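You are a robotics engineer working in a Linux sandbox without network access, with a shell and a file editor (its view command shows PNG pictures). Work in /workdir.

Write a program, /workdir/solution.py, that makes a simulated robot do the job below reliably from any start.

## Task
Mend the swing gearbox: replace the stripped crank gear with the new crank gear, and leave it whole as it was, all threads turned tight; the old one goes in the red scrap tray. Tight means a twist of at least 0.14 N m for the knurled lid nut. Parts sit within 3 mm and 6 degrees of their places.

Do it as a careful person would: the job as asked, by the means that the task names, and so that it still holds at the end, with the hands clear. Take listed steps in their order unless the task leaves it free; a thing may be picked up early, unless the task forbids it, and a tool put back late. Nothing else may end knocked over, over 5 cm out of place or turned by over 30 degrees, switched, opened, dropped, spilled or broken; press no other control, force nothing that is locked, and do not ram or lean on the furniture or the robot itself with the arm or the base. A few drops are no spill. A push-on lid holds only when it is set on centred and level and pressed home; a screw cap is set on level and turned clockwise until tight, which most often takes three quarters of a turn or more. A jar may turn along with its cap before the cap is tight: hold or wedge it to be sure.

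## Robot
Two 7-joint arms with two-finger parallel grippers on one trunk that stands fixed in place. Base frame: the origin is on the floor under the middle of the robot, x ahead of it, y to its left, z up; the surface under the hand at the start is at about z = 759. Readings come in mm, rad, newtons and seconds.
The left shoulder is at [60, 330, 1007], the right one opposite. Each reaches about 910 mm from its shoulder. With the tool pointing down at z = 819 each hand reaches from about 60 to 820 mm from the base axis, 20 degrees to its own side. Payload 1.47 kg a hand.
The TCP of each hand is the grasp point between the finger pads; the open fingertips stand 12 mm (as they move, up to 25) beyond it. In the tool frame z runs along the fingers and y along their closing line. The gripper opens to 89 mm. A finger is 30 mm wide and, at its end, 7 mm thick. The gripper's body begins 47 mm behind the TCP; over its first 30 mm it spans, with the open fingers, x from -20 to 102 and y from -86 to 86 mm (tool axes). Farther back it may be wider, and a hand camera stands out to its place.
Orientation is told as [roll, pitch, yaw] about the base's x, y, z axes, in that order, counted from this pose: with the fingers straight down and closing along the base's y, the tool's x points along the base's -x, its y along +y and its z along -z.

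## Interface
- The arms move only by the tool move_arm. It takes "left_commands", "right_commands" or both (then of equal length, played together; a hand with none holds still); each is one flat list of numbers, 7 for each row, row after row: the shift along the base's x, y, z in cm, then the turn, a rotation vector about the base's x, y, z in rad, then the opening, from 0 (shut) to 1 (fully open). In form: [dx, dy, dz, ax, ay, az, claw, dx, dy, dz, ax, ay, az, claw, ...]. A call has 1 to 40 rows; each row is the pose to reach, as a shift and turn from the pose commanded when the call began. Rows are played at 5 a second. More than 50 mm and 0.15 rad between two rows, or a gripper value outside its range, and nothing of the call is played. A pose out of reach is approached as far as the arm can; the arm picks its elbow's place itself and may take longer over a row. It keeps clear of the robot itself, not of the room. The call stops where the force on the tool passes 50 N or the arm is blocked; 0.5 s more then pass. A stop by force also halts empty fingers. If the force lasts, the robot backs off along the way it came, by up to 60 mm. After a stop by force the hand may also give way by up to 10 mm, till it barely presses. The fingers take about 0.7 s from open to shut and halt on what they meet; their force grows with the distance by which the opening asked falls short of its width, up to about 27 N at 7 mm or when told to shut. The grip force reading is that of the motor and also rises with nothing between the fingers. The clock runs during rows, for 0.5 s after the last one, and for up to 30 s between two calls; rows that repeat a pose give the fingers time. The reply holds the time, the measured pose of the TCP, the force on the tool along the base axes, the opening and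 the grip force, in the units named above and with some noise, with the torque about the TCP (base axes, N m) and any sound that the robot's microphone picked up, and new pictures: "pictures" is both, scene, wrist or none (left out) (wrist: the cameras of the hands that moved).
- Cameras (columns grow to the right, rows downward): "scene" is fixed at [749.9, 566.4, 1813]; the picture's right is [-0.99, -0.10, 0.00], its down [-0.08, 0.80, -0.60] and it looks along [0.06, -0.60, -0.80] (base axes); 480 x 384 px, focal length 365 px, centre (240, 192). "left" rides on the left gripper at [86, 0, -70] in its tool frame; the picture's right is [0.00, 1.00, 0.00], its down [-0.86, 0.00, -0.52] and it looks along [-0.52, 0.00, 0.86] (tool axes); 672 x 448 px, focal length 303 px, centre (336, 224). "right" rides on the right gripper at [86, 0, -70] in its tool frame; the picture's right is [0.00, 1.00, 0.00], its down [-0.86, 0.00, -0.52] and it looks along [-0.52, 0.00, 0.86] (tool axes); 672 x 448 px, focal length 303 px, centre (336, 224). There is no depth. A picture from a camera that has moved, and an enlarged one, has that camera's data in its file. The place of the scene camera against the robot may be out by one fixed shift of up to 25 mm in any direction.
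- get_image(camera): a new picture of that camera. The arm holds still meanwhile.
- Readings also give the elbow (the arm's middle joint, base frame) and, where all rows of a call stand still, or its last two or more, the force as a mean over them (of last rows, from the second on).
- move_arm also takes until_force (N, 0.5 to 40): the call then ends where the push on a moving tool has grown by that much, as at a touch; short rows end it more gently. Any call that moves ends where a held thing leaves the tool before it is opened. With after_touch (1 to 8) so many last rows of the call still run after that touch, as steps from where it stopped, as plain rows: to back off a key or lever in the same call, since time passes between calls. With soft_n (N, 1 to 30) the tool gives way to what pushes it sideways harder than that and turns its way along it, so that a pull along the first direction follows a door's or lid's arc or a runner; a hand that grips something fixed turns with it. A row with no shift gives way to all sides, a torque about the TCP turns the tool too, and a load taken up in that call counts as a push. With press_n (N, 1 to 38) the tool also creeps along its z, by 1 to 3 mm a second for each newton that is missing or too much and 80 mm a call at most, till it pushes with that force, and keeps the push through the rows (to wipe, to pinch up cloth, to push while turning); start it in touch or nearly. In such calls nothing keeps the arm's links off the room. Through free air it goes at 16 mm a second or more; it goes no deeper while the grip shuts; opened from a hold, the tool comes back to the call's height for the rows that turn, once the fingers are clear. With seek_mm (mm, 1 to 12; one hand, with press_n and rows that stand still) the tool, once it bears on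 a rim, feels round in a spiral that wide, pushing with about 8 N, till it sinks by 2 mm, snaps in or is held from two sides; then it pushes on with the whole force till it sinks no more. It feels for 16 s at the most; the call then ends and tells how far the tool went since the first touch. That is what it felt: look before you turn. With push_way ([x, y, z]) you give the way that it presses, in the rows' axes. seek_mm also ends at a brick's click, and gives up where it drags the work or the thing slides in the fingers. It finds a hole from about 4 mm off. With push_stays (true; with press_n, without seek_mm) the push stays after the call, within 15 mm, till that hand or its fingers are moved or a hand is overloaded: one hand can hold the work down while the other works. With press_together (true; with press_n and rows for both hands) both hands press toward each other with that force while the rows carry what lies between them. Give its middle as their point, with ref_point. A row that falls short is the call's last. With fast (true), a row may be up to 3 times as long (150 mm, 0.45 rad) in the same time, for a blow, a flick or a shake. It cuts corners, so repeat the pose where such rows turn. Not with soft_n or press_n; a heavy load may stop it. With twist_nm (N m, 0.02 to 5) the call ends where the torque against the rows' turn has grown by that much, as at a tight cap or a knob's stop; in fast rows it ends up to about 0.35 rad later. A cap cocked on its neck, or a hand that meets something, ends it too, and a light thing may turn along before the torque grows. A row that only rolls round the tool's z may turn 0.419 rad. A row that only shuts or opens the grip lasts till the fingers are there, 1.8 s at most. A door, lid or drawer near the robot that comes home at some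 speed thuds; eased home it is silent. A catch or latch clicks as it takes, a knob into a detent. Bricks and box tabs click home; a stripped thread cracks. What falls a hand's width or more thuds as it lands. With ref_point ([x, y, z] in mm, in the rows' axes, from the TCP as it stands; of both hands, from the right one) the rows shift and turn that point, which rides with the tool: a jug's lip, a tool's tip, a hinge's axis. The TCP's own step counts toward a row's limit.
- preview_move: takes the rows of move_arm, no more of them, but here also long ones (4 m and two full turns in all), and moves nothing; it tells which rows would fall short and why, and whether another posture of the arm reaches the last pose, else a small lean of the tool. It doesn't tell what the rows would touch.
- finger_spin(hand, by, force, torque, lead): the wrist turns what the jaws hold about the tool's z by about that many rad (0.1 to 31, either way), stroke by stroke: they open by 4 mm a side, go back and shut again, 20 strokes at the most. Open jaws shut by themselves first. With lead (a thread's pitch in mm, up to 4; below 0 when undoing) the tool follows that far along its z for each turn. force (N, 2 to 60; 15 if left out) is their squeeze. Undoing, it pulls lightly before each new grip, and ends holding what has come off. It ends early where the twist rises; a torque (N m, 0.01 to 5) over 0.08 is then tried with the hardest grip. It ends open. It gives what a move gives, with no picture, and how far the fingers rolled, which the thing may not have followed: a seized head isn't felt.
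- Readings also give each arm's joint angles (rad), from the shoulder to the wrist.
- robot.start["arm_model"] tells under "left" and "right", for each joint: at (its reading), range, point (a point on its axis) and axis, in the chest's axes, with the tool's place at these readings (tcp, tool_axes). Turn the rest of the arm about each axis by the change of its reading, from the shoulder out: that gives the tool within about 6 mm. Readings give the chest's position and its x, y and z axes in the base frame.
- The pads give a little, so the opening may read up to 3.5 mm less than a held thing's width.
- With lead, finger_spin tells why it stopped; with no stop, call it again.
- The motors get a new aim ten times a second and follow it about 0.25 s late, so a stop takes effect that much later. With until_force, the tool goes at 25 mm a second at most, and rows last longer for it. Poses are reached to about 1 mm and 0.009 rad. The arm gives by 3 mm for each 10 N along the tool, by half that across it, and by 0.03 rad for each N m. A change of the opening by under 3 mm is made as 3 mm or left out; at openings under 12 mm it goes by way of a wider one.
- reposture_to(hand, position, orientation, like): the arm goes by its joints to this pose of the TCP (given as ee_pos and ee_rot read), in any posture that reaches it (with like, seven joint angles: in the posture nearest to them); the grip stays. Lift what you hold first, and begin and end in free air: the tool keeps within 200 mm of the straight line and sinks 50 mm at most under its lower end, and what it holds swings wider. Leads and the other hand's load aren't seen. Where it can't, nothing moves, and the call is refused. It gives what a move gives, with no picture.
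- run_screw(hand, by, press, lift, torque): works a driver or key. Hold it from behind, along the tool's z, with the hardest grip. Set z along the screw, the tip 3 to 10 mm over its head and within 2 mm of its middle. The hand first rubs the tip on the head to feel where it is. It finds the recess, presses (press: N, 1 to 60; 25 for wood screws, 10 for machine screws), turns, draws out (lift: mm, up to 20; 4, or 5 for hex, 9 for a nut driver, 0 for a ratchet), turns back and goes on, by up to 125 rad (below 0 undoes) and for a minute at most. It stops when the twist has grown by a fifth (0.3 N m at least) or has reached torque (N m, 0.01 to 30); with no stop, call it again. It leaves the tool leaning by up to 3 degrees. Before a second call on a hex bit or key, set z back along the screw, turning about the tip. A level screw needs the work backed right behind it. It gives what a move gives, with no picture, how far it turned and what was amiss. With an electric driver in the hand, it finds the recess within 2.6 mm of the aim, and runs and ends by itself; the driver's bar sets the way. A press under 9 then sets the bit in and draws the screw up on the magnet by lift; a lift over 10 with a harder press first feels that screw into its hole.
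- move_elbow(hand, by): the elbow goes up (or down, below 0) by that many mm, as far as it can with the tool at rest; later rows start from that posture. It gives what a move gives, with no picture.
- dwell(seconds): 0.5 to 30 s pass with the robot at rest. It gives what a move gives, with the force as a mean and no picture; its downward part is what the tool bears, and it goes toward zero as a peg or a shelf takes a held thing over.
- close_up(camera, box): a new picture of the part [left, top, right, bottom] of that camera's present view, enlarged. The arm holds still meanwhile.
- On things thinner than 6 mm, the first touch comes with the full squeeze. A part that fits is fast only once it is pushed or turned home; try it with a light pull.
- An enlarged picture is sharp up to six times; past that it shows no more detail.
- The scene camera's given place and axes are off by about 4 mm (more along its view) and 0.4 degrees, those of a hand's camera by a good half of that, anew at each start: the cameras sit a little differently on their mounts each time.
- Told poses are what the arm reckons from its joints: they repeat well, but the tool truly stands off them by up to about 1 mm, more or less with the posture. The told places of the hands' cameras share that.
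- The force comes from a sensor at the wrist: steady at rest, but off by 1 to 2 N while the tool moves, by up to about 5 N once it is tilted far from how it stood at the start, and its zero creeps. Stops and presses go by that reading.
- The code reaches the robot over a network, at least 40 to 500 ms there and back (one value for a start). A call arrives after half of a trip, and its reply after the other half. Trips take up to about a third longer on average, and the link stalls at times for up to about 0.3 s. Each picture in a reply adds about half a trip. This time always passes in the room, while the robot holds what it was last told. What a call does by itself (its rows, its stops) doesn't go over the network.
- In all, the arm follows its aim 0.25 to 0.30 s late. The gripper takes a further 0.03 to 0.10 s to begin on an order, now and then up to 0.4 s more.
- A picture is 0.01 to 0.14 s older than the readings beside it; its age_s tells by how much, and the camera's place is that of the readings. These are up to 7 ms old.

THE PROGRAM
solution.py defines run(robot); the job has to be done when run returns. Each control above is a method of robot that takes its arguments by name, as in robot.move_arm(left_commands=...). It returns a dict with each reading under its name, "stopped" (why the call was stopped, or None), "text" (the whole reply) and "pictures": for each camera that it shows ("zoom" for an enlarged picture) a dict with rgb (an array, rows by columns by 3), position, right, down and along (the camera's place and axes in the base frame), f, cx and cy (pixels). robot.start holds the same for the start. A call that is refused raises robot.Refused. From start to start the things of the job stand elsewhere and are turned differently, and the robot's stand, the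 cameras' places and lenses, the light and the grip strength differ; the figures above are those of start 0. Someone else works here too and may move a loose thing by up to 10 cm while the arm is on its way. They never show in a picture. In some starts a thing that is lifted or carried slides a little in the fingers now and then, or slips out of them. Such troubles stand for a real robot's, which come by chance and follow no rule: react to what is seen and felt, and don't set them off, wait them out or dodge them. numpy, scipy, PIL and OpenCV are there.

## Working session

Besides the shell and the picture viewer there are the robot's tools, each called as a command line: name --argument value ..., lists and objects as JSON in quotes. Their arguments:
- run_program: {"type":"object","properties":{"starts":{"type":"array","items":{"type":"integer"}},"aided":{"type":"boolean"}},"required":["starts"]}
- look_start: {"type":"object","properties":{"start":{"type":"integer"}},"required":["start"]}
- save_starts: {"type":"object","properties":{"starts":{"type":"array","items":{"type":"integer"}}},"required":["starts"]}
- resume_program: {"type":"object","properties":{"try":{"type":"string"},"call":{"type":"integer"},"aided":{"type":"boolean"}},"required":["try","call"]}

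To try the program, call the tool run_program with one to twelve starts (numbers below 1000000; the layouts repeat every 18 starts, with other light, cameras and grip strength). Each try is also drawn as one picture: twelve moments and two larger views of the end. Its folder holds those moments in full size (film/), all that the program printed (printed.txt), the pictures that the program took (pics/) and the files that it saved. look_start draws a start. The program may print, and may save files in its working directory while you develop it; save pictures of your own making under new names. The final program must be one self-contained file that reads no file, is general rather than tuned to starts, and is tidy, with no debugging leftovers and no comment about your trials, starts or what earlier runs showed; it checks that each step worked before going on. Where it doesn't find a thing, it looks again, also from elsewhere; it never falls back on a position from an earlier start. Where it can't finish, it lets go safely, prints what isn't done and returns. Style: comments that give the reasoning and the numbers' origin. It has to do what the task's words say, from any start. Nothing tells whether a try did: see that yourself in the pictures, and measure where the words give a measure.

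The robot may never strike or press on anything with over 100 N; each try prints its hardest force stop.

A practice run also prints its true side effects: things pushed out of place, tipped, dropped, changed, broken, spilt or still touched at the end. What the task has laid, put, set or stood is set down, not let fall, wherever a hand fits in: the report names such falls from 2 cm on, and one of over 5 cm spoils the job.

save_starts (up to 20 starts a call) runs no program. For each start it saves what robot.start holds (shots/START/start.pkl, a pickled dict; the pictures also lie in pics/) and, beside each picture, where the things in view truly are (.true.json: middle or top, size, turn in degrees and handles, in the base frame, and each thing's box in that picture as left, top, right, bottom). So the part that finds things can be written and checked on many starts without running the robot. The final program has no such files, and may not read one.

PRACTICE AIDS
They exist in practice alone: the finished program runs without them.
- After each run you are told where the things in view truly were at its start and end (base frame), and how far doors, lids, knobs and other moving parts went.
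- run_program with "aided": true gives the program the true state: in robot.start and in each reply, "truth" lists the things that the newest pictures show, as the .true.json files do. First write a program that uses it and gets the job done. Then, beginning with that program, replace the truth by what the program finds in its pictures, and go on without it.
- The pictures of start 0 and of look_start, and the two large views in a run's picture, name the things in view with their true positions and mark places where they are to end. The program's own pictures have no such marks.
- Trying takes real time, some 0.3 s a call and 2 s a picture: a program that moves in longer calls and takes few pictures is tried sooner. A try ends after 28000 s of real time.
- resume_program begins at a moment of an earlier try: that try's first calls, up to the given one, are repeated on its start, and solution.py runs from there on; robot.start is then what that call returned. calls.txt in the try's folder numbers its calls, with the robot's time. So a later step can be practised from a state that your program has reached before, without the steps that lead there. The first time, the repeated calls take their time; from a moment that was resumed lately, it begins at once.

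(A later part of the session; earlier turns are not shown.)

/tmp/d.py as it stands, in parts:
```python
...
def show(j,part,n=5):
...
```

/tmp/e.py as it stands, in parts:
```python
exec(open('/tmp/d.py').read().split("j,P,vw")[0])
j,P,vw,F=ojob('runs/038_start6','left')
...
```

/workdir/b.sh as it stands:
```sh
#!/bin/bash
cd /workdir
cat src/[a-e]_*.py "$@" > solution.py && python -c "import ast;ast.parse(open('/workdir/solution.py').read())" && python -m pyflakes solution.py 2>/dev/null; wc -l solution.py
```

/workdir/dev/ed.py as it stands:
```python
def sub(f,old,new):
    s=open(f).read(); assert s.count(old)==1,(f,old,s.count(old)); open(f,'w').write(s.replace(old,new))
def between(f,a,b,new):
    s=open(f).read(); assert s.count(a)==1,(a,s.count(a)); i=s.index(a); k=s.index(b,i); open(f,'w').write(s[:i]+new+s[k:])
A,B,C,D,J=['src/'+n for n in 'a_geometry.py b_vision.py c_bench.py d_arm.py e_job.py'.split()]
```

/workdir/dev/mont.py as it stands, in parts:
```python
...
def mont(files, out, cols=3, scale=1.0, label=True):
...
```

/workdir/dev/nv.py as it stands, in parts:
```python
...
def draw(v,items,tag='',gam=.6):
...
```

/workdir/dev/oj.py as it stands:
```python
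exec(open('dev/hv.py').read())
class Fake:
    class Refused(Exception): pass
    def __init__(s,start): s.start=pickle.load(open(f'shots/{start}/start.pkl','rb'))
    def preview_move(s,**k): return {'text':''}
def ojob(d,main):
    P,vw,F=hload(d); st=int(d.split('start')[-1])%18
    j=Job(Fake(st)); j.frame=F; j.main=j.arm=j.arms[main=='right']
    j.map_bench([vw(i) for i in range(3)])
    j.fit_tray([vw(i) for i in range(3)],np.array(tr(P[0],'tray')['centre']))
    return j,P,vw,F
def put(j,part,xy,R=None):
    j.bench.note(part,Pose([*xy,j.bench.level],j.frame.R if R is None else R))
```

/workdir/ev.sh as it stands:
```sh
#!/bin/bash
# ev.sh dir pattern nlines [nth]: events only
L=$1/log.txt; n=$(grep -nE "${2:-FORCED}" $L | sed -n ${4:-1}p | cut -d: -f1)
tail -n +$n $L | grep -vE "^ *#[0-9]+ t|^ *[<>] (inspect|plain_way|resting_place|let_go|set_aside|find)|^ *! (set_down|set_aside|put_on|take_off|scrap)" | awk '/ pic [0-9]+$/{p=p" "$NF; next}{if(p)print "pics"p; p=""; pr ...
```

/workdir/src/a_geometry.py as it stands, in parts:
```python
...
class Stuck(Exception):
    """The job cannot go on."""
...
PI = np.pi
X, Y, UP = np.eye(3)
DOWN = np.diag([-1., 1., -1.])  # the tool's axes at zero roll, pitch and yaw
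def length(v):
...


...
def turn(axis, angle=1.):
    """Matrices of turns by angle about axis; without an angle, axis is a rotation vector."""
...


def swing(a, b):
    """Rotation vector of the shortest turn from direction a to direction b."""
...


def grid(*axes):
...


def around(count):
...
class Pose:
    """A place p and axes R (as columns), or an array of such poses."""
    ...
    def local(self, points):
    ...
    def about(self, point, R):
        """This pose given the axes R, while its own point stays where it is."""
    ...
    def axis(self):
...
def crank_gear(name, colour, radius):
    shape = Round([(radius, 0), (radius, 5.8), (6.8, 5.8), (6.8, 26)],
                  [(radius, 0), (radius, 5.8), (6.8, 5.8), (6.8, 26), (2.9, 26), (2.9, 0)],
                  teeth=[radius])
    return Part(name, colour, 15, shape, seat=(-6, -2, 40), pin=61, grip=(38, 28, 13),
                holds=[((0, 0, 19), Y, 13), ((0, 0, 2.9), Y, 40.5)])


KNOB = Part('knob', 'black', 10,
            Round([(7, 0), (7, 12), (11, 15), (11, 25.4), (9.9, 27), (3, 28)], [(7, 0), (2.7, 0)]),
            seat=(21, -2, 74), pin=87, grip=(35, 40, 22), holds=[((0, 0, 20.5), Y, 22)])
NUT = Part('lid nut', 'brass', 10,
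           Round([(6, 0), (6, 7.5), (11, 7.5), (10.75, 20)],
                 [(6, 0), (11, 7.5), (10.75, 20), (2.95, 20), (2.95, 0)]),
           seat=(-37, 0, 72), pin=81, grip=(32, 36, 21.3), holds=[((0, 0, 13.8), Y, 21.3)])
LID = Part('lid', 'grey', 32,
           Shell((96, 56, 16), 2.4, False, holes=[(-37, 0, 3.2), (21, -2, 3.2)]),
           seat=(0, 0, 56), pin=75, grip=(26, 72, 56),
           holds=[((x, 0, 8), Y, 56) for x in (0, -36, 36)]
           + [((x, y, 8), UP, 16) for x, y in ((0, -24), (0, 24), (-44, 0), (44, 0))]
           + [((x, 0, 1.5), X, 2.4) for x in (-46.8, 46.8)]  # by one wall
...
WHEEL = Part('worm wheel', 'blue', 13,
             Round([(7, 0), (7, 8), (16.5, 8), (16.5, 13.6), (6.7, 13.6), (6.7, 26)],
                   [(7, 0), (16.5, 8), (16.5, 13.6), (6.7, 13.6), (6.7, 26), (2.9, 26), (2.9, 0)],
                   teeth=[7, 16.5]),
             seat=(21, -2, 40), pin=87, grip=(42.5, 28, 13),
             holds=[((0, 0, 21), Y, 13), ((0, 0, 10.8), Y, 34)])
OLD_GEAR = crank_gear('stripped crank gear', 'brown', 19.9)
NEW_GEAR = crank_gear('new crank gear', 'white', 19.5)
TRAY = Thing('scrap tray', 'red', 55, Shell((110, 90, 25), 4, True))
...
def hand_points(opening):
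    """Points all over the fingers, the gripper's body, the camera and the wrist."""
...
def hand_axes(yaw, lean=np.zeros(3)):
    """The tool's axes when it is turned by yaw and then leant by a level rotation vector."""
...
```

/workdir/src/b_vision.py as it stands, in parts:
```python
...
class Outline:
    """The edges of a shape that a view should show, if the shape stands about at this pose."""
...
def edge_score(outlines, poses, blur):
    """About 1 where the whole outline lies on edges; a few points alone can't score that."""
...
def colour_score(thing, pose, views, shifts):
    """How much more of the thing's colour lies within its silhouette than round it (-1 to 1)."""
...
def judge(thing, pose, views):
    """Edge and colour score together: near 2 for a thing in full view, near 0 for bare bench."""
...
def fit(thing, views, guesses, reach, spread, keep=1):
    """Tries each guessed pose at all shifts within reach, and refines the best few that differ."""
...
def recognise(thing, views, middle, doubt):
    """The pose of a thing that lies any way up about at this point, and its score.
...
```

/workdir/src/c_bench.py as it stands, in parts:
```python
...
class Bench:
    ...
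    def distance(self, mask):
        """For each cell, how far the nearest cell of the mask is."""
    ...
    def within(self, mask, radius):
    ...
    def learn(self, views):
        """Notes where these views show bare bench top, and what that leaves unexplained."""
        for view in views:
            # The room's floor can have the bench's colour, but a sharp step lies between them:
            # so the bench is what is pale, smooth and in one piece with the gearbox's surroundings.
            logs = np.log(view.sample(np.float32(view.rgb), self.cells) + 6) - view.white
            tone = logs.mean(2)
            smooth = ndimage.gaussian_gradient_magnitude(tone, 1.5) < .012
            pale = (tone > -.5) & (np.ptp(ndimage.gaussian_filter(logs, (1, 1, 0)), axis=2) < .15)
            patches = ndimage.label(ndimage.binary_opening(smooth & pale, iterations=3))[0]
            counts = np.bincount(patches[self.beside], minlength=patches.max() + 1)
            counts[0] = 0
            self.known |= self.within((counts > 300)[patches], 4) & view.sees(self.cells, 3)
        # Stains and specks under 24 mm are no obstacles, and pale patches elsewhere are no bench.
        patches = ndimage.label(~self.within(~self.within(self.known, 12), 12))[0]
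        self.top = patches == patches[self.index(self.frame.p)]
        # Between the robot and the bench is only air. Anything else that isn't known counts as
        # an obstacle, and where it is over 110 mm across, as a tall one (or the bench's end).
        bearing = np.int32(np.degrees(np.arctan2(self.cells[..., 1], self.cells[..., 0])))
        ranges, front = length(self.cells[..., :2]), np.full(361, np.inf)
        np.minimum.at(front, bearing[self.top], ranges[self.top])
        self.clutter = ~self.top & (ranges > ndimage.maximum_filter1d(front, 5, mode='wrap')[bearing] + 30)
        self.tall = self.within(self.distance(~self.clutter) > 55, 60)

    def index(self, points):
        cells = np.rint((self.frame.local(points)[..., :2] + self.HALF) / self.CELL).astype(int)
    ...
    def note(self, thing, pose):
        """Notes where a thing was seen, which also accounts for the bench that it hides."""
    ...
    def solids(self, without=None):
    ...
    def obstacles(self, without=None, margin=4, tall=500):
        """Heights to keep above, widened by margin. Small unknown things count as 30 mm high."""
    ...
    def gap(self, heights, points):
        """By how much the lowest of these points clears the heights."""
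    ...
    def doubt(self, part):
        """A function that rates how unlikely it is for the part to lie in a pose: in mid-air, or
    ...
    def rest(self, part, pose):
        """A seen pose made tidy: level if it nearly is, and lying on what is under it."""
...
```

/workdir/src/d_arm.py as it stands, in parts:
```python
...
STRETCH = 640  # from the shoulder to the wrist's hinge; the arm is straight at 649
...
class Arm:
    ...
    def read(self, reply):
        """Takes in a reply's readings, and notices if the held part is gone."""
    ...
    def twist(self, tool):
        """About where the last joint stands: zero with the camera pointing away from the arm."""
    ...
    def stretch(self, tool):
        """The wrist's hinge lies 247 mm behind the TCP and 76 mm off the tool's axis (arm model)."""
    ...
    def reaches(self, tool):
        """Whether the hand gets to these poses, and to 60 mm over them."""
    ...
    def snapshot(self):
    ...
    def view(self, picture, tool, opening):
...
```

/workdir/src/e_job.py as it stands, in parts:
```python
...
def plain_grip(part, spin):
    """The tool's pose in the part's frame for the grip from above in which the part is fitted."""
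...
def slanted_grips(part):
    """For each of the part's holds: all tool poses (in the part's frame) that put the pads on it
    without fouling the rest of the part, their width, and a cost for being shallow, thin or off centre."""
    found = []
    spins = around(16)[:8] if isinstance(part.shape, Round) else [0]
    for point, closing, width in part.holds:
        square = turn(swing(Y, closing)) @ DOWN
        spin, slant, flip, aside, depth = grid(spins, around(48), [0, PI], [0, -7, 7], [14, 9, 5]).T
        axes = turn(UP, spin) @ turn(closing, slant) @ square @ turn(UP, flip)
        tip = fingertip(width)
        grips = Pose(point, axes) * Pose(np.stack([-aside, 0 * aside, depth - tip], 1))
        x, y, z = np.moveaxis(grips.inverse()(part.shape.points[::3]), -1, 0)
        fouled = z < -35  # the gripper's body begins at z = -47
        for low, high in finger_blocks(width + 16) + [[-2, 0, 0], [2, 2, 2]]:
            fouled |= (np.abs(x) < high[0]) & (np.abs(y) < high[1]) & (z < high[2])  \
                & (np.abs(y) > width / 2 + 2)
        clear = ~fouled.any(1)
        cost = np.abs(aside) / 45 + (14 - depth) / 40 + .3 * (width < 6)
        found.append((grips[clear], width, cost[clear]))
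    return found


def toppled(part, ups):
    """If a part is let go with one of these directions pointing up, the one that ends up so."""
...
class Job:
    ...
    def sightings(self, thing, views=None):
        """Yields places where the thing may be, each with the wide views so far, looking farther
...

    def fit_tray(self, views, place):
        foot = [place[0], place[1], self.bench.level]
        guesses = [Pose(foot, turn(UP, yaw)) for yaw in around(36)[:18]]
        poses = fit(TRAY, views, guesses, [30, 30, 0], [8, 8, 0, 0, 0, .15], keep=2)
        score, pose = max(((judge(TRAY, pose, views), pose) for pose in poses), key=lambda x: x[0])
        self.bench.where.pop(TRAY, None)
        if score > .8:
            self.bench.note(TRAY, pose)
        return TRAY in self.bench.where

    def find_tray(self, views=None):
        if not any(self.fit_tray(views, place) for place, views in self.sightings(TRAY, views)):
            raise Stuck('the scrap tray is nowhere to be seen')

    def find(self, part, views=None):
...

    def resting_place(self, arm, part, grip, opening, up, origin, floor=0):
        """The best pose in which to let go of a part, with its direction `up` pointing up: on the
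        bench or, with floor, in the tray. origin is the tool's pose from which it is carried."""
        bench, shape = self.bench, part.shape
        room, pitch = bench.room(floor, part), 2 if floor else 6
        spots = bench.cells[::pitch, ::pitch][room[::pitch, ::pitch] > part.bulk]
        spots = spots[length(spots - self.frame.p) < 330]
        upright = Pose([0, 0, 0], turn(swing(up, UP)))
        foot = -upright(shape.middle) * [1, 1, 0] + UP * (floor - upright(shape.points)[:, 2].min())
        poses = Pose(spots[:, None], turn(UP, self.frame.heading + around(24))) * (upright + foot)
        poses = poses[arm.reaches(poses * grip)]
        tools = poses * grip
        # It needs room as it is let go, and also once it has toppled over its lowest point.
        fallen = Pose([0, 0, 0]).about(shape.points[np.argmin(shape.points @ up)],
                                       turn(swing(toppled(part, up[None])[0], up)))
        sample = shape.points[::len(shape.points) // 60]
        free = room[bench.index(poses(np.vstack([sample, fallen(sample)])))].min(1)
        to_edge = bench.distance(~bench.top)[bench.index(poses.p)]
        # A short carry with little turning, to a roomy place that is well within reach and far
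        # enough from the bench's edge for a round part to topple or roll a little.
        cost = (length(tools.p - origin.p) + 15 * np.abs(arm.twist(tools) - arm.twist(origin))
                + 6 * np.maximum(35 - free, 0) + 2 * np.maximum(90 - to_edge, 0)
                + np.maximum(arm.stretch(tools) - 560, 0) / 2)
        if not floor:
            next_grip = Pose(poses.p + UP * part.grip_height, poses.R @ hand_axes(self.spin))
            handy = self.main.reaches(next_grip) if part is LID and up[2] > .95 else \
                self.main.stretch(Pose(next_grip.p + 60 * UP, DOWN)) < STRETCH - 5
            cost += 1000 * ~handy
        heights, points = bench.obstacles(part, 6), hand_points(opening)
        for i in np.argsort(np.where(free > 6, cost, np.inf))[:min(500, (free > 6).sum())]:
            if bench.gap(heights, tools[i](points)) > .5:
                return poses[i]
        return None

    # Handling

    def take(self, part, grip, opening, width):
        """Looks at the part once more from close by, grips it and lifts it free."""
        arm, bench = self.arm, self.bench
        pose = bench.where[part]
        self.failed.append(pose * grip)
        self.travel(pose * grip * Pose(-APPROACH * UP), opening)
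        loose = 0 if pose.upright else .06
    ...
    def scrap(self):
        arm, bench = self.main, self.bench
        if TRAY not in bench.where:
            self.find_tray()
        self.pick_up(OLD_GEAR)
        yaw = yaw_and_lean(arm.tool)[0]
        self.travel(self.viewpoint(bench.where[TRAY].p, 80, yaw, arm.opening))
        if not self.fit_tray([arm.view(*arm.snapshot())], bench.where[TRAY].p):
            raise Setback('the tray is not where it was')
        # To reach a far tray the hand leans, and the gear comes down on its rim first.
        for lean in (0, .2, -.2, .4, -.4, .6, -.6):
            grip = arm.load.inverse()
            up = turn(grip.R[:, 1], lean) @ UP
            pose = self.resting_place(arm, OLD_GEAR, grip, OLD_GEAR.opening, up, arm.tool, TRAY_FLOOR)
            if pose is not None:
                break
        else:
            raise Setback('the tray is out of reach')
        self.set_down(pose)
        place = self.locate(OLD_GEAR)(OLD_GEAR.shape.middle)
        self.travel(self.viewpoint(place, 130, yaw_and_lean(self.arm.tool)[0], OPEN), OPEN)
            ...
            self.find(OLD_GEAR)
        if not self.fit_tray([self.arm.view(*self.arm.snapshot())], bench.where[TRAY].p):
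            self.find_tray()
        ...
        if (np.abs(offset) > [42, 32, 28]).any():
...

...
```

```bash
cd /workdir && python - <<'E'
exec(open('dev/ed.py').read())
between(J,"    def resting_place(self","    # Handling",'''    def resting_place(self, arm, part, grip, opening, up, origin, floor=0):
        """The best pose in which to let go of a part, with its direction `up` pointing up: on the
        bench or, with floor, in the tray. origin is the tool's pose from which it is carried."""
        bench, shape = self.bench, part.shape
        room, pitch = bench.room(floor, part), 2 if floor else 6
        spots = bench.cells[::pitch, ::pitch][room[::pitch, ::pitch] > part.bulk]
        spots = spots[length(spots - self.frame.p) < 330]
        tilted = Pose([0, 0, 0], turn(swing(up, UP)))
        lowest = shape.points[np.argmin(shape.points @ up)]
        foot = -tilted(shape.middle) * [1, 1, 0] + UP * (floor - lowest @ up)
        poses = Pose(spots[:, None], turn(UP, self.frame.heading + around(24))) * (tilted + foot)
        poses = poses[arm.reaches(poses * grip)]
        tools, cells = poses * grip, bench.index(poses.p)
        # It needs room as it is let go, and also once it has toppled over its lowest point.
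        end, = toppled(part, up[None])
        fallen = Pose([0, 0, 0]).about(lowest, turn(swing(end, up)))
        sample = shape.points[::len(shape.points) // 60]
        free = room[bench.index(poses(np.vstack([sample, fallen(sample)])))].min(1)
        # A short carry with little turning, to a roomy place that is well within reach, and away
        # from the bench's edges: a round part that slips out on the way rolls on by 150 mm or so.
        cost = (length(tools.p - origin.p) + 15 * np.abs(arm.twist(tools) - arm.twist(origin))
                + 6 * np.maximum(35 - free, 0) + np.maximum(arm.stretch(tools) - 570, 0)
                + 1.5 * np.maximum(150 - bench.distance(bench.beyond)[cells], 0))
        if not floor:
            next_grip = Pose(poses.p + UP * part.grip_height, poses.R @ hand_axes(self.spin))
            handy = self.main.stretch(Pose(next_grip.p + 60 * UP, DOWN)) < STRETCH - 5
            if end[2] < .95:  # to stand it up, the camera has to get to any side of it
                cost += 4 * np.maximum(125 - bench.distance(bench.housing > 30)[cells], 0)
            elif part is LID and up[2] > .95:
                handy = self.main.reaches(next_grip)
            cost += 1000 * ~handy
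        heights, points = bench.obstacles(part, 6), hand_points(opening)
        for i in np.argsort(np.where(free > 6, cost, np.inf))[:min(500, (free > 6).sum())]:
            if bench.gap(heights, tools[i](points)) > .5:
                return poses[i]
        return None

''')
sub(C,"""        self.tall = self.within(self.distance(~self.clutter) > 55, 60)
""","""        self.tall = self.within(self.distance(~self.clutter) > 55, 60)
        self.beyond = self.tall | ~(self.top | self.clutter)
""")
sub(A,"holds=[((0, 0, 19), Y, 13), ((0, 0, 2.9), Y, 40.5)])","holds=[((0, 0, 19), Y, 13), ((0, 0, 2.9), Y, 40.5), ((0, 0, 13), UP, 26)])")
sub(A,"grip=(35, 40, 22), holds=[((0, 0, 20.5), Y, 22)])","grip=(35, 40, 22),\n            holds=[((0, 0, 20.5), Y, 22), ((0, 0, 14), UP, 28)])")
sub(A,"grip=(32, 36, 21.3), holds=[((0, 0, 13.8), Y, 21.3)])","grip=(32, 36, 21.3),\n           holds=[((0, 0, 13.8), Y, 21.3), ((0, 0, 10), UP, 20)])")
sub(A,"holds=[((0, 0, 21), Y, 13), ((0, 0, 10.8), Y, 34)])","holds=[((0, 0, 21), Y, 13), ((0, 0, 10.8), Y, 34), ((0, 0, 13), UP, 26)])")
sub(J,"""    spins = around(16)[:8] if isinstance(part.shape, Round) else [0]
    for point, closing, width in part.holds:
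""","""    for point, closing, width in part.holds:
        spins = around(16)[:8] if isinstance(part.shape, Round) and closing is Y else [0]
""")
# tray re-check with the known heading
between(J,"    def fit_tray(self","    def find_tray(",'''    def fit_tray(self, views, place, yaws):
        foot = [place[0], place[1], self.bench.level]
        guesses = [Pose(foot, turn(UP, yaw)) for yaw in yaws]
        poses = fit(TRAY, views, guesses, [30, 30, 0], [8, 8, 0, 0, 0, .15], keep=2)
        score, pose = max(((judge(TRAY, pose, views), pose) for pose in poses), key=lambda x: x[0])
        self.bench.where.pop(TRAY, None)
        if score > .8:
            self.bench.note(TRAY, pose)
        return TRAY in self.bench.where

    def tray_in_place(self):
        """Whether a new picture shows the tray about where it was."""
        pose = self.bench.where[TRAY]
        return self.fit_tray([self.arm.view(*self.arm.snapshot())], pose.p, [pose.heading])

''')
sub(J,"""        if not any(self.fit_tray(views, place) for place, views in self.sightings(TRAY, views)):
            raise Stuck('the scrap tray is nowhere to be seen')
""","""        for place, views in self.sightings(TRAY, views):
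            if self.fit_tray(views, place, around(36)[:18]):
                return
        raise Stuck('the scrap tray is nowhere to be seen')
""")
sub(J,"if not self.fit_tray([arm.view(*arm.snapshot())], bench.where[TRAY].p):","if not self.tray_in_place():")
sub(J,"if not self.fit_tray([self.arm.view(*self.arm.snapshot())], bench.where[TRAY].p):","if not self.tray_in_place():")
E
sed -i "s/np.array(tr(P\[0\],'tray')\['centre'\]))/np.array(tr(P[0],'tray')['centre']),around(36)[:18])/" dev/oj.py
cat > /tmp/f.py <<'E'
exec(open('/tmp/d.py').read().split("j,P,vw")[0])
ims=[]
for d in sorted(glob.glob('runs/03[4-68]_*'),key=lambda d:int(d.split('start')[1])):
    L=open(d+'/log.txt').read(); main='left' if '> withdraw right' in L.split('> withdraw left')[0] else 'right'
    j,P,vw,F=ojob(d,main); b=j.bench
    g=tr(P[0],'new') or tr(P[1],'new'); put(j,NEW_GEAR,g['centre'][:2]); out=[]
    for p in (KNOB,NUT,LID,WHEEL):
        grip=plain_grip(p,0); o=b.where.pop(p)*grip
        r=j.resting_place(j.main,p,grip,p.opening,UP,o); b.where[p]=r; out.append((*F.local(r.p)[:2].round().astype(int).tolist(),round(float(j.main.stretch(r*grip+60*UP)))))
    print(d[9:],main[0],F.p[:2].round(),out)
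    im=np.zeros(b.top.shape+(3,),'u1'); im[b.top]=200; im[b.clutter]=(0,160,255); im[b.tall]=(0,0,200); im[b.solids()>0]=(0,150,0); ims.append(im[60:380,120:400])
mont(ims,'/tmp/m.png',8,.8)
j,P,vw,F=ojob('runs/038_start4','right'); put(j,NEW_GEAR,(519,-99))
V=[vw(i) for i in (13,14,15)]; p,s=recognise(KNOB,V,np.array([557.35,-223.05,766.8]),j.bench.doubt(KNOB)); j.bench.note(KNOB,j.bench.rest(KNOB,p)); print(F.local(p.p),p.axis@F.R); show(j,KNOB)
E
python /tmp/f.py; python /tmp/e.py | head -7
```

```text
start0 l [609. -42.] [(-114, -6, 532), (-114, 54, 585), (54, -114, 543), (-186, -30, 483)]
start1 r [ 610. -142.] [(-114, -6, 555), (-102, 42, 590), (18, 114, 615), (186, -30, 455)]
start2 l [509. -41.] [(-18, 114, 595), (-114, 78, 517), (78, -114, 492), (42, 114, 630)]
start3 l [510. -91.] [(-90, 102, 575), (-30, 114, 617), (-6, -102, 474), (102, -90, 569)]
start4 r [ 610. -143.] [(-102, 6, 559), (-114, 66, 617), (18, 114, 614), (186, -30, 453)]
start6 l [610. -43.] [(-102, 42, 583), (-102, -42, 508), (54, -114, 541), (-114, 102, 634)]
start7 l [559. -92.] [(-114, 42, 555), (-102, 102, 612), (18, -102, 524), (114, -90, 607)]
start9 r [660. -92.] [(-114, -6, 622), (-90, -42, 578), (210, -30, 502), (90, -90, 466)]
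start10 r [567. -58.] [(-114, 42, 530), (-90, 102, 590), (30, -102, 421), (6, 114, 619)]
start11 r [561. -92.] [(42, 114, 578), (-114, 18, 558), (-138, 90, 629), (-18, 114, 599)]
start12 r [ 611. -142.] [(30, 114, 613), (-102, 18, 570), (30, -102, 408), (186, -30, 453)]
start13 r [610. -92.] [(66, 114, 617), (-162, 30, 635), (210, -30, 453), (18, -90, 445)]
start14 l [510. -91.] [(-90, 102, 574), (-102, 54, 527), (-6, -102, 474), (-6, 114, 632)]
start15 r [660. -92.] [(-114, -30, 601), (-54, -90, 519), (210, -30, 503), (18, -90, 490)]
start16 r [ 510. -192.] [(18, 114, 510), (-114, -30, 424), (78, 162, 546), (186, -30, 362)]
start17 r [ 560. -192.] [(18, 114, 558), (-114, 78, 562), (90, 150, 582), (186, -30, 410)]
[ 88.2  -68.14  10.38] [-0.28  0.96 -0.02]
0 0.4
[509.4  -71.4  765.62] 12.503197687059355
14 0.6
  left [-20.19   0.    20.5 ] w 22 38 tilt 75 lean 16 (array([  74., -139.,    7.]), 15) 0.2
  left [-17.45   0.    23.07] w 22 38 tilt 75 lean 31 (array([  78., -140.,    7.]), 30) 0.2
  right [-16.05   0.    22.61] w 22 38 tilt 75 lean 9 (array([  74., -139.,    7.]), 8) 0.2
  right [-20.19   0.    20.5 ] w 22 38 tilt 75 lean 16 (array([  74., -139.,    7.]), 15) 0.2
standable 3931
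```

View /tmp/m.png

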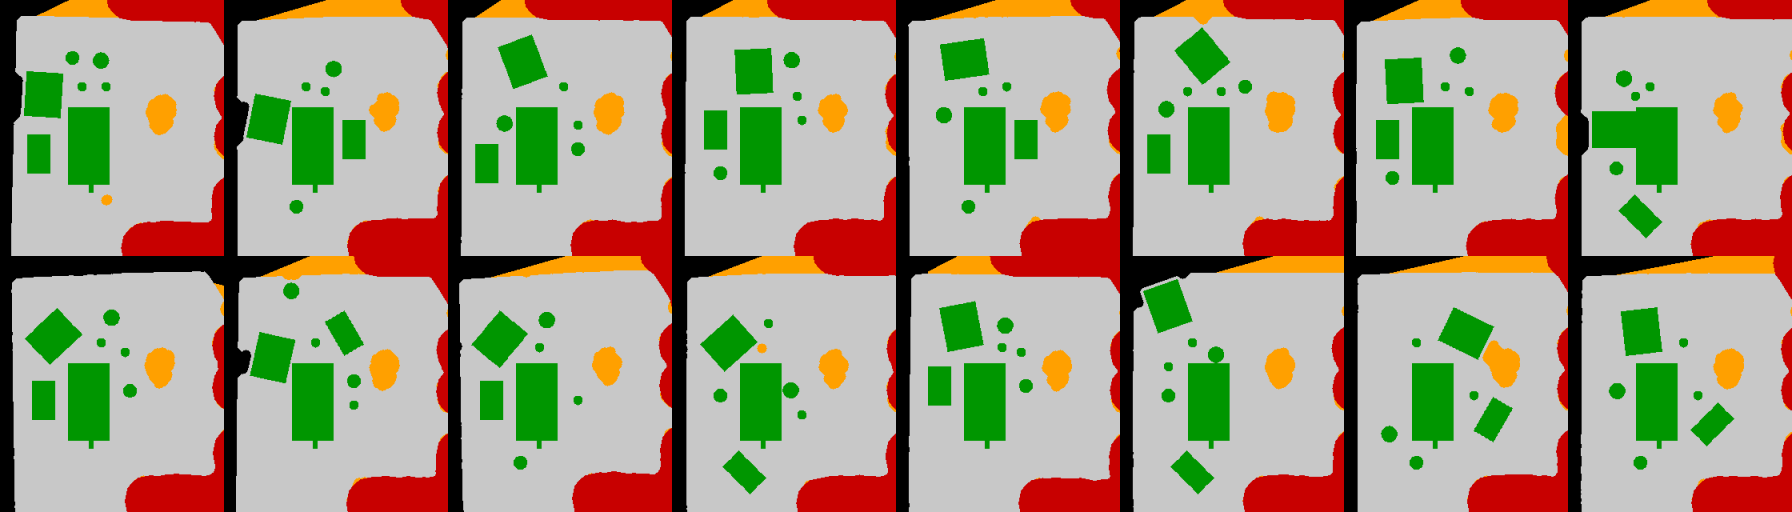

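```bash
cd /workdir && python - <<'E'
exec(open('dev/ed.py').read())
between(J,"        # A short carry with little turning","        heights, points = bench.obstacles(part, 6)",'''        # A short, low carry with little turning, to a roomy place that is well within reach, and
        # away from the bench's edges: a round part that slips out on the way rolls on by 150 mm.
        way = origin.p + np.linspace(0, 1, 8)[:, None, None] * (tools.p - origin.p)
        under_way = bench.obstacles(part, part.bulk, 30)[bench.index(way)].mean(0)
        to_edge = bench.distance(bench.beyond)[bench.index(poses.p)]
        cost = (length(tools.p - origin.p) * (1 + under_way / 40)
                + 15 * np.abs(arm.twist(tools) - arm.twist(origin))
                + 6 * np.maximum(35 - free, 0) + np.maximum(arm.stretch(tools) - 570, 0)
                + 1.5 * np.maximum(150 - to_edge, 0) + 6 * np.maximum(60 - to_edge, 0))
        if not floor:
            next_grip = Pose(poses.p + UP * part.grip_height, poses.R @ hand_axes(self.spin))
            handy = self.main.stretch(Pose(next_grip.p + 60 * UP, DOWN)) < STRETCH - 5
            if end[2] < .95:  # the grip that stands it up will have the camera beyond its top
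                camera = bench.index(poses(fallen(85 * UP)))
                cost += 6 * np.maximum(70 - bench.distance(bench.housing > 30)[camera], 0)
            elif part is LID and up[2] > .95:
                handy = self.main.reaches(next_grip)
            cost += 1000 * ~handy
''')
sub(J,"        tools, cells = poses * grip, bench.index(poses.p)\n","        tools = poses * grip\n")
sub(J,"""        spin, slant, flip, aside, depth = grid(spins, around(48), [0, PI], [0, -7, 7], [14, 9, 5]).T
""","""        spin, slant, flip, aside, depth = grid(spins, around(48), [0, PI],
                                               [0, -6, 6, -11, 11], [14, 9, 5, 3]).T
""")
sub(J,"cost = np.abs(aside) / 45 + (14 - depth) / 40 + .3 * (width < 6)","cost = (aside / 13) ** 2 + (2.6 / depth) ** 2 + .3 * (width < 6)")
sub(A,"holds=[((0, 0, 20.5), Y, 22), ((0, 0, 14), UP, 28)])","holds=[((0, 0, 20.5), Y, 22), ((0, 0, 4), Y, 14), ((0, 0, 14), UP, 28)])")
E
python /tmp/f.py; python /tmp/e.py | head -6; python /tmp/d.py | cut -c1-120
```

```text
start0 l [609. -42.] [(54, -90, 561), (-126, -6, 526), (-126, 114, 634), (6, -78, 539)]
start1 r [ 610. -142.] [(30, 114, 614), (-126, -6, 560), (-174, -66, 536), (78, -90, 410)]
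start2 l [509. -41.] [(-18, 114, 595), (-126, 90, 523), (78, -114, 492), (42, 114, 630)]
start3 l [510. -91.] [(-30, 114, 617), (-114, 102, 562), (-6, -102, 474), (102, -90, 569)]
start4 r [ 610. -143.] [(30, 114, 613), (-102, 6, 559), (66, -114, 385), (-30, 102, 619)]
start6 l [610. -43.] [(54, -90, 560), (-102, 42, 582), (-126, 114, 638), (6, -78, 539)]
start7 l [559. -92.] [(54, -90, 560), (-126, 30, 538), (-126, 114, 611), (-6, -90, 518)]
start9 r [660. -92.] [(90, -90, 465), (-126, -6, 627), (186, -102, 433), (-90, -30, 590)]
start10 r [567. -58.] [(6, 114, 618), (-114, 42, 529), (30, -102, 421), (-90, 102, 592)]
start11 r [561. -92.] [(42, 114, 578), (-126, 18, 564), (66, -114, 358), (-18, 114, 599)]
start12 r [ 611. -142.] [(30, 114, 613), (-102, 18, 570), (30, -102, 408), (-30, 102, 620)]
start13 r [610. -92.] [(66, 114, 617), (-102, 66, 634), (42, -114, 411), (150, -90, 405)]
start14 l [510. -91.] [(-18, 114, 624), (-114, 114, 572), (-6, -102, 474), (102, -90, 569)]
start15 r [660. -92.] [(18, -90, 489), (-114, -30, 601), (-66, -102, 514), (78, -90, 470)]
start16 r [ 510. -192.] [(18, 114, 510), (-126, -30, 430), (-6, -102, 313), (66, 150, 539)]
start17 r [ 560. -192.] [(18, 114, 558), (-126, 66, 556), (78, 150, 583), (-30, 102, 558)]
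[ 88.2  -68.14  10.38] [-0.28  0.96 -0.02]
11 1.3
  right [-18.29  -0.   -10.07] w 14 30 tilt 105 lean 21 (array([194., -31.,  17.]), 8) 0.2
  right [-22.22   0.    14.6 ] w 22 30 tilt 75 lean 29 (array([194., -31.,   7.]), 45) 0.2
  right [-18.32   0.   -10.02] w 14 30 tilt 90 lean 51 (array([179., -42.,  11.]), 53) 0.2
  right [-19.93   0.     9.05] w 22 30 tilt 75 lean 44 (array([194., -31.,   7.]), 60) 0.2
  left [-18.29   0.   -10.07] w 14 30 tilt 105 lean 21 (array([ 76., -90.,  17.]), 8) 0.1
[509.4  -71.4  765.62] 12.503197687059355
22 1.5
  left [-20.19   0.    20.5 ] w 22 38 tilt 75 lean 16 (array([ 23., -78.,   7.]), 15) 0.2
  right [-16.05   0.    22.61] w 22 38 tilt 75 lean 9 (array([ 29., -99.,   7.]), 8) 0.2
  left [-21.05   0.    21.07] w 22 38 tilt 75 lean 31 (array([ 20., -92.,   7.]), 30) 0.3
  right [-20.19   0.    20.5 ] w 22 38 tilt 75 lean 16 (array([ 29., -99.,   7.]), 15) 0.2
66 3.4
  left [ 46.8  -10.42 -11.45] w 2.4 18 tilt 60 lean 31 (array([-179.,  -35.,   24.]), 60) 0.1
  right [ 46.8  -15.99 -14.17] w 2.4 18 tilt 60 lean 46 (array([-177.,  -48.,   38.]), 50) 0.2
  left [ 46.8  -15.99 -14.17] w 2.4 18 tilt 60 lean 46 (array([-191.,  -79.,   38.]), 50) 0.1
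  left [ 46.8  -10.11 -14.59] w 2.4 14 tilt 60 lean 38 (array([-178.,  -35.,   38.]), 57) 0.1
  left [ 46.8   -5.49 -12.68] w 2.4 10 tilt 60 lean 38 (array([-178.,  -35.,   38.]), 57) 0.1
212 3.0
  left [41.76  0.   -8.03] w 56 72 tilt 60 lean 60 (array([ 107., -114.,   42.]), 60) 0.2
  left [ 30.59  26.8  -13.28] w 2.4 18 tilt 60 lean 60 (array([  83., -125.,   48.]), 64) 0.1
  left [ 30.59 -26.8  -13.28] w 2.4 18 tilt 60 lean 60 (array([ 191., -101.,   48.]), 64) 0.1
  right [41.76  0.   -8.03] w 56 72 tilt 60 lean 60 (array([196., -49.,  42.]), 60) 0.2
  left [-30.59  26.8  -13.28] w 2.4 14 tilt 60 lean 60 (array([  57., -108.,   48.]), 64) 0.1
  right [ 30.59  26.8  -13.28] w 2.4 18 tilt 60 lean 60 (array([  95., -115.,   48.]), 64) 0.2
  right [ 30.59 -26.8  -13.28] w 2.4 18 tilt 60 lean 60 (array([205., -58.,  48.]), 64) 0.2
  left [-46.8   10.42 -11.45] w 2.4 18 tilt 90 lean 60 (array([  96., -120.,   28.]), 30) 0.1
```

```bash
cd /workdir && ./b.sh dev/hook.py dev/drophook.py
```

```text
1779 solution.py
```

run_program --starts '[4,6,8,9]' --aided true

```text
start 4: the program ran to its end; ended at 1162 s after 428 calls; force stops 0; side effects: none; picture: runs/039_start4/film.png
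truly, at the start (base frame, mm): new crank gear middle [519.0, -99.0, 772.0], turned -85.0 degrees; gearbox lid middle [610.0, -142.0, 823.0], turned -90.0 degrees; knurled lid nut middle [610.0, -105.0, 841.0], turned -90.0 degrees; swing knob middle [608.0, -163.0, 847.0], turned -90.0 degrees; swing scrap top [572.0, 39.0, 763.0], turned 8.0 degrees; red scrap tray middle [572.0, 39.0, 771.0], turned 8.0 degrees
truly, at the end (base frame, mm): new crank gear middle [608.0, -136.0, 812.0], turned -98.0 degrees; gearbox lid middle [609.0, -141.0, 823.0], turned -90.0 degrees; knurled lid nut middle [610.0, -105.0, 841.0], turned 15.0 degrees; swing knob middle [608.0, -163.0, 847.0], turned 94.0 degrees; stripped crank gear middle [570.0, 36.0, 776.0], turned -91.0 degrees; swing scrap top [572.0, 39.0, 763.0], turned 8.0 degrees
truly, parts that move: press ram slides from 0 (shut) to 44 (open) mm: -0 at the start, -0 to -0 on the way, -0 at the end; press lever turns from 0 (shut) to 115 (open) degrees: -0 at the start, -0 to -0 on the way, -0 at the end; bottom right small parts rack drawer slides from 0 (shut) to 125 (open) mm: 0 at the start, 0 to 0 on the way, 0 at the end; bottom third small parts rack drawer slides from 0 (shut) to 125 (open) mm: 0 at the start, 0 to 0 on the way, 0 at the end; third right small parts rack drawer slides from 0 (shut) to 125 (open) mm: 0 at the start, 0 to 0 on the way, 0 at the end; third third small parts rack drawer slides from 0 (shut) to 125 (open) mm: 0 at the start, 0 to 0 on the way, 0 at the end
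pull the knob off: dropped
put the stripped gear into the scrap tray: dropped
fit the worm wheel: dropped
fit the lid: dropped; dropped
The gearbox is mended.
calls 428 clock 1161.9 cpu 186

start 6: the program ran to its end; ended at 1313 s after 391 calls; force stops 0; side effects: none; picture: runs/039_start6/film.png
truly, at the start (base frame, mm): new crank gear middle [515.0, 15.0, 772.0], turned -98.0 degrees; gearbox lid middle [610.0, -42.0, 823.0], turned -90.0 degrees; knurled lid nut middle [610.0, -5.0, 841.0], turned -90.0 degrees; swing knob middle [608.0, -63.0, 847.0], turned -90.0 degrees; swing scrap top [604.0, 146.0, 763.0], turned -51.0 degrees; red scrap tray middle [604.0, 146.0, 771.0], turned -51.0 degrees
truly, at the end (base frame, mm): new crank gear middle [515.0, 15.0, 772.0], turned -98.0 degrees; worm wheel middle [608.0, -63.0, 812.0], turned -90.0 degrees; gearbox lid middle [610.0, -42.0, 823.0], turned -90.0 degrees; knurled lid nut middle [615.0, 67.0, 769.0], turned 57.0 degrees; swing knob middle [520.0, -94.0, 773.0], turned -2.0 degrees; swing scrap top [604.0, 146.0, 763.0], turned -51.0 degrees
truly, parts that move: press ram slides from 0 (shut) to 44 (open) mm: -0 at the start, -0 to -0 on the way, -0 at the end; press lever turns from 0 (shut) to 115 (open) degrees: -0 at the start, -0 to -0 on the way, -0 at the end
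pull the knob off: dropped
unscrew the lid nut: dropped; there is no way to take hold of the lid nut; there is no way to take hold of the lid nut; there is no way to take hold of the lid nut; there is no way to take hold of the lid nut; there is no way to take hold of the lid nut; there is no way to take hold of the lid nut; there is no way to take hold of the lid nut
Giving up: too often. Not done: unscrew the lid nut; lift the lid off; lift the worm wheel out; put the stripped gear into the scrap tray; fit the new crank gear; fit the worm wheel; fit the lid; screw the lid nut tight; push the knob home.
calls 391 clock 1313.2 cpu 430

start 8: the program ran to its end; ended at 1165 s after 437 calls; force stops 0; side effects: none; picture: runs/039_start8/film.png
truly, at the start (base frame, mm): new crank gear middle [699.0, 95.0, 772.0], turned -138.0 degrees; gearbox lid middle [610.0, -42.0, 823.0], turned -90.0 degrees; knurled lid nut middle [610.0, -5.0, 841.0], turned -90.0 degrees; swing knob middle [608.0, -63.0, 847.0], turned -90.0 degrees; swing scrap top [586.0, 112.0, 763.0], turned 53.0 degrees; red scrap tray middle [586.0, 112.0, 771.0], turned 53.0 degrees
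truly, at the end (base frame, mm): gearbox lid middle [610.0, -43.0, 823.0], turned -90.0 degrees; knurled lid nut middle [610.0, -5.0, 841.0], turned -130.0 degrees; swing knob middle [608.0, -63.0, 847.0], turned 151.0 degrees; stripped crank gear middle [587.0, 111.0, 776.0], turned -83.0 degrees; swing scrap top [586.0, 112.0, 763.0], turned 53.0 degrees
truly, parts that move: press ram slides from 0 (shut) to 44 (open) mm: -0 at the start, -0 to -0 on the way, -0 at the end; press lever turns from 0 (shut) to 115 (open) degrees: -0 at the start, -0 to -0 on the way, -0 at the end
lift the lid off: dropped
put the stripped gear into the scrap tray: dropped
fit the new crank gear: dropped
fit the lid: it slipped out of the fingers
push the knob home: dropped; dropped
The gearbox is mended.
calls 437 clock 1164.7 cpu 192

start 9: the program ran to its end; ended at 957 s after 347 calls; force stops 0; side effects: none; picture: runs/039_start9/film.png
truly, at the start (base frame, mm): new crank gear middle [589.0, 42.0, 772.0], turned 131.0 degrees; gearbox lid middle [660.0, -92.0, 823.0], turned -90.0 degrees; knurled lid nut middle [660.0, -55.0, 841.0], turned -90.0 degrees; swing knob middle [658.0, -113.0, 847.0], turned -90.0 degrees; swing scrap top [563.0, -89.0, 763.0], turned 180.0 degrees; red scrap tray middle [563.0, -89.0, 771.0], turned 180.0 degrees
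truly, at the end (base frame, mm): new crank gear middle [589.0, 42.0, 772.0], turned 131.0 degrees; worm wheel middle [658.0, -113.0, 812.0], turned -90.0 degrees; gearbox lid middle [660.0, 93.0, 767.0], turned -59.0 degrees; knurled lid nut middle [672.0, 18.0, 769.0], turned -119.0 degrees; swing knob middle [570.0, -188.0, 773.0], turned 180.0 degrees; stripped crank gear middle [658.0, -86.0, 812.0], turned -90.0 degrees; swing scrap top [563.0, -89.0, 763.0], turned 180.0 degrees; red scrap tray middle [563.0, -89.0, 771.0], turned 180.0 degrees
truly, parts that move: press ram slides from 0 (shut) to 44 (open) mm: -0 at the start, -0 to -0 on the way, -0 at the end
pull the knob off: dropped
unscrew the lid nut: it slipped out of the fingers
lift the lid off: dropped; dropped; dropped; the arm was stopped: out of reach; the arm was stopped: out of reach; the arm was stopped: out of reach; the arm was stopped: out of reach; the arm was stopped: out of reach; the arm was stopped: out of reach; the arm was stopped: out of reach
Giving up: too often. Not done: lift the lid off; lift the worm wheel out; put the stripped gear into the scrap tray; fit the new crank gear; fit the worm wheel; fit the lid; screw the lid nut tight; push the knob home.
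While clearing away: the arm was stopped: out of reach
While clearing away: the arm was stopped: out of reach
calls 347 clock 957.3 cpu 209
```

```bash
cd /workdir && ./ev.sh runs/039_start6 "FORCED DROP lid nut" 12 | cut -c1-150; echo; n=$(grep -n "out of reach" runs/039_start9/log.txt | head -1 | cut -d: -f1); sed -n "$((n-16)),$((n+14))p" runs/039_start9/log.txt | sed -E 's/^ +//; s/ +/ /g' | cut -c1-330
```

```text
FORCED DROP lid nut [-44.45 6.32 124.9 ]
> take_off lid nut 
pics 45 46 47 48 49 50
recognise lid nut [612.03 64.11 772. ] 0.81 <[620.9 69. 763.3] hd 162 tilt 58.2> ERR [-2.32 -0.13 -0.47]
pics 51 52 53
recognise lid nut [ 639.53 -105.89 832. ] 0.06 <[ 651.3 -113.9 820.6] hd 178 tilt 33.3> ERR [ 30.83 -181.76 59.94]
pics 54 55 56
recognise lid nut [612.03 64.11 772. ] 0.79 <[620.9 69.1 763.4] hd -167 tilt 58.1> ERR [-2.23 -0.21 -0.3 ]
pics 57 58 59 60 61
recognise lid nut [599.53 11.61 767. ] -0.03 <[580.6 6.3 766.8] hd -175 tilt 77.0> ERR [-24.61 -60.98 0.02]
pics 62 63 64 65
> shift lid nut 

> take lid <[-40.1 26.8 -18.8] hd 0 tilt 60.0> 18 2.40 
#328 t924.5 l 20r <[603. 152. 823.] yaw 125 lean 60> F [ 0.2 -0.6 -0.5] w 18.7 j [ 1.98 1.29 -2.23] 
> inspect lid <[662.9 95.4 778.3] yaw 121 lean 7> [8,8,0] [2,2,0.90,0.06,0.06,0.05] 
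#329 pic 86
judge inspect lid 1.33 <[665. 97.8 777.7] yaw 121 lean 9> ERR [3.84 4.68 2.82]
< inspect <[665. 97.8 777.7] yaw 121 lean 9> 0.4s ERR [3.84 4.68 2.82]
#330 t926.0 l 2r <[613.9 141.1 819. ] yaw 126 lean 57> F [ 0.3 -0.4 -0.6] w 18.7 j [ 1.96 1.23 -2.15] 
#331 t927.5 l 4r <[613. 141.2 819.2] yaw 126 lean 57> F [ 0.2 -0.2 -0.7] w 18.7 j [ 1.96 1.24 -2.15] 
#332 t928.9 l 4r <[613. 142.1 818.3] yaw 126 lean 57> F [ 0.5 -0.4 -0.7] w 18.7 j [ 1.95 1.23 -2.15] 
#333 t930.4 l 4r <[614. 140.3 818.7] yaw 126 lean 57> F [ 0.5 -0.2 -0.6] w 18.7 j [ 1.95 1.23 -2.15] 
#334 t933.2 l 11r <[624.4 119.5 802.6] yaw 126 lean 57> F [ 0.4 -0.3 -0.7] w 18.7 j [ 2.01 1.22 -2.14] {'until_force': 5} 
#335 t934.6 l 3r <[624.6 119.7 802.8] yaw 126 lean 57> F [ 0.4 -0.5 -0.9] w 0.0 j [ 2.01 1.22 -2.14] 
#336 t936.3 l 5r <[624.8 119.2 812.9] yaw 126 lean 57> F [ 0.4 -0.3 -1.3] w 0.0 j [ 1.99 1.21 -2.13] {'until_force': 16} 
> set_down <[588. 116.1 800.5] hd 15 tilt 60.0> 
#337 t937.5 l 3r <[624. 119.5 840.3] yaw 126 lean 57> F [ 0.5 -0.3 -1. ] w 0.0 j [ 1.93 1.19 -2.09] 
#338 t946.2 l 40r <[556.5 130.5 864.5] yaw 30 lean 54> F [ 0.4 -0.2 -0.9] w 0.0 j [ 1.99 0.68 -3.03] 
#339 t948.8 l 21r <[553.4 131.5 864.2] yaw 25 lean 56> F [ 0.3 -0.2 -0.9] w 0.0 j [ 1.96 0.64 -3.07] ["left hand out of reach, approached as far as the arm can: row 10 (row 10: the arm would meet the robot's body; short by 3.0 mm and 0.087 rad)"]
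! set_down Setback('the arm was stopped: out of reach')
! shift Setback('the arm was stopped: out of reach')
! take_off Setback('the arm was stopped: out of reach')
> set_aside 
> resting_place left lid <[-41. 26.9 -19.2] hd 0 tilt 60.1> 18 [-0.87 0. 0.5 ] <[553.4 131.5 864.2] yaw 25 lean 56> 
< resting_place <[588. 116.1 800.5] hd 15 tilt 60.0> 0.1s 
> set_down <[588. 116.1 800.5] hd 15 tilt 60.0> 
#340 t949.9 l 12r <[553.4 131.4 864.2] yaw 25 lean 56> F [ 0.3 -0.2 -0.8] w 0.0 j [ 1.96 0.64 -3.07] ["left hand out of reach, approached as far as the arm can: row 1 (row 1: the arm would meet the robot's body; short by 3.0 mm and 0.087 rad)"]
! set_down Setback('the arm was stopped: out of reach')
! set_aside Setback('the arm was stopped: out of reach')
> set_aside 
> resting_place left lid <[-41. 26.9 -19.2] hd 0 tilt 60.1> 18 [-0.87 0. 0.5 ] <[553.4 131.4 864.2] yaw 25 lean 56> 
< resting_place <[588. 116.1 800.5] hd 15 tilt 60.0> 0.1s 
> set_down <[588. 116.1 800.5] hd 15 tilt 60.0> 
```

```bash
cd /workdir && cat > /tmp/a.py <<'E'
exec(open('/tmp/d.py').read().split("j,P,vw")[0])
j,P,vw,F=ojob('runs/039_start6','left'); put(j,NEW_GEAR,(515,15)); put(j,KNOB,(520,-94)); del j.bench.where[NUT]
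V=[vw(i) for i in (48,49,50)]; p,s=recognise(NUT,V,np.array([612,64,772.]),j.bench.doubt(NUT)); j.bench.note(NUT,j.bench.rest(NUT,p)); print(F.local(p.p),p.axis@F.R,s); show(j,NUT)
for v in V: print(edge_score([Outline(NUT.shape,p,v)],p[None],.25),colour_score(NUT,p,[v],np.zeros((1,3))))
cv2.imwrite('/tmp/m.png',np.hstack([draw(v,[(NUT.shape,p)],gam=1) for v in V]))
E
python /tmp/a.py
```

```text
[-112.51   13.51    4.57] [ 0.21 -0.83  0.51] 0.8155344355045957
0 1.1
[0.15] [0.21]
[0.47] [0.26]
[0.93] [0.49]
```

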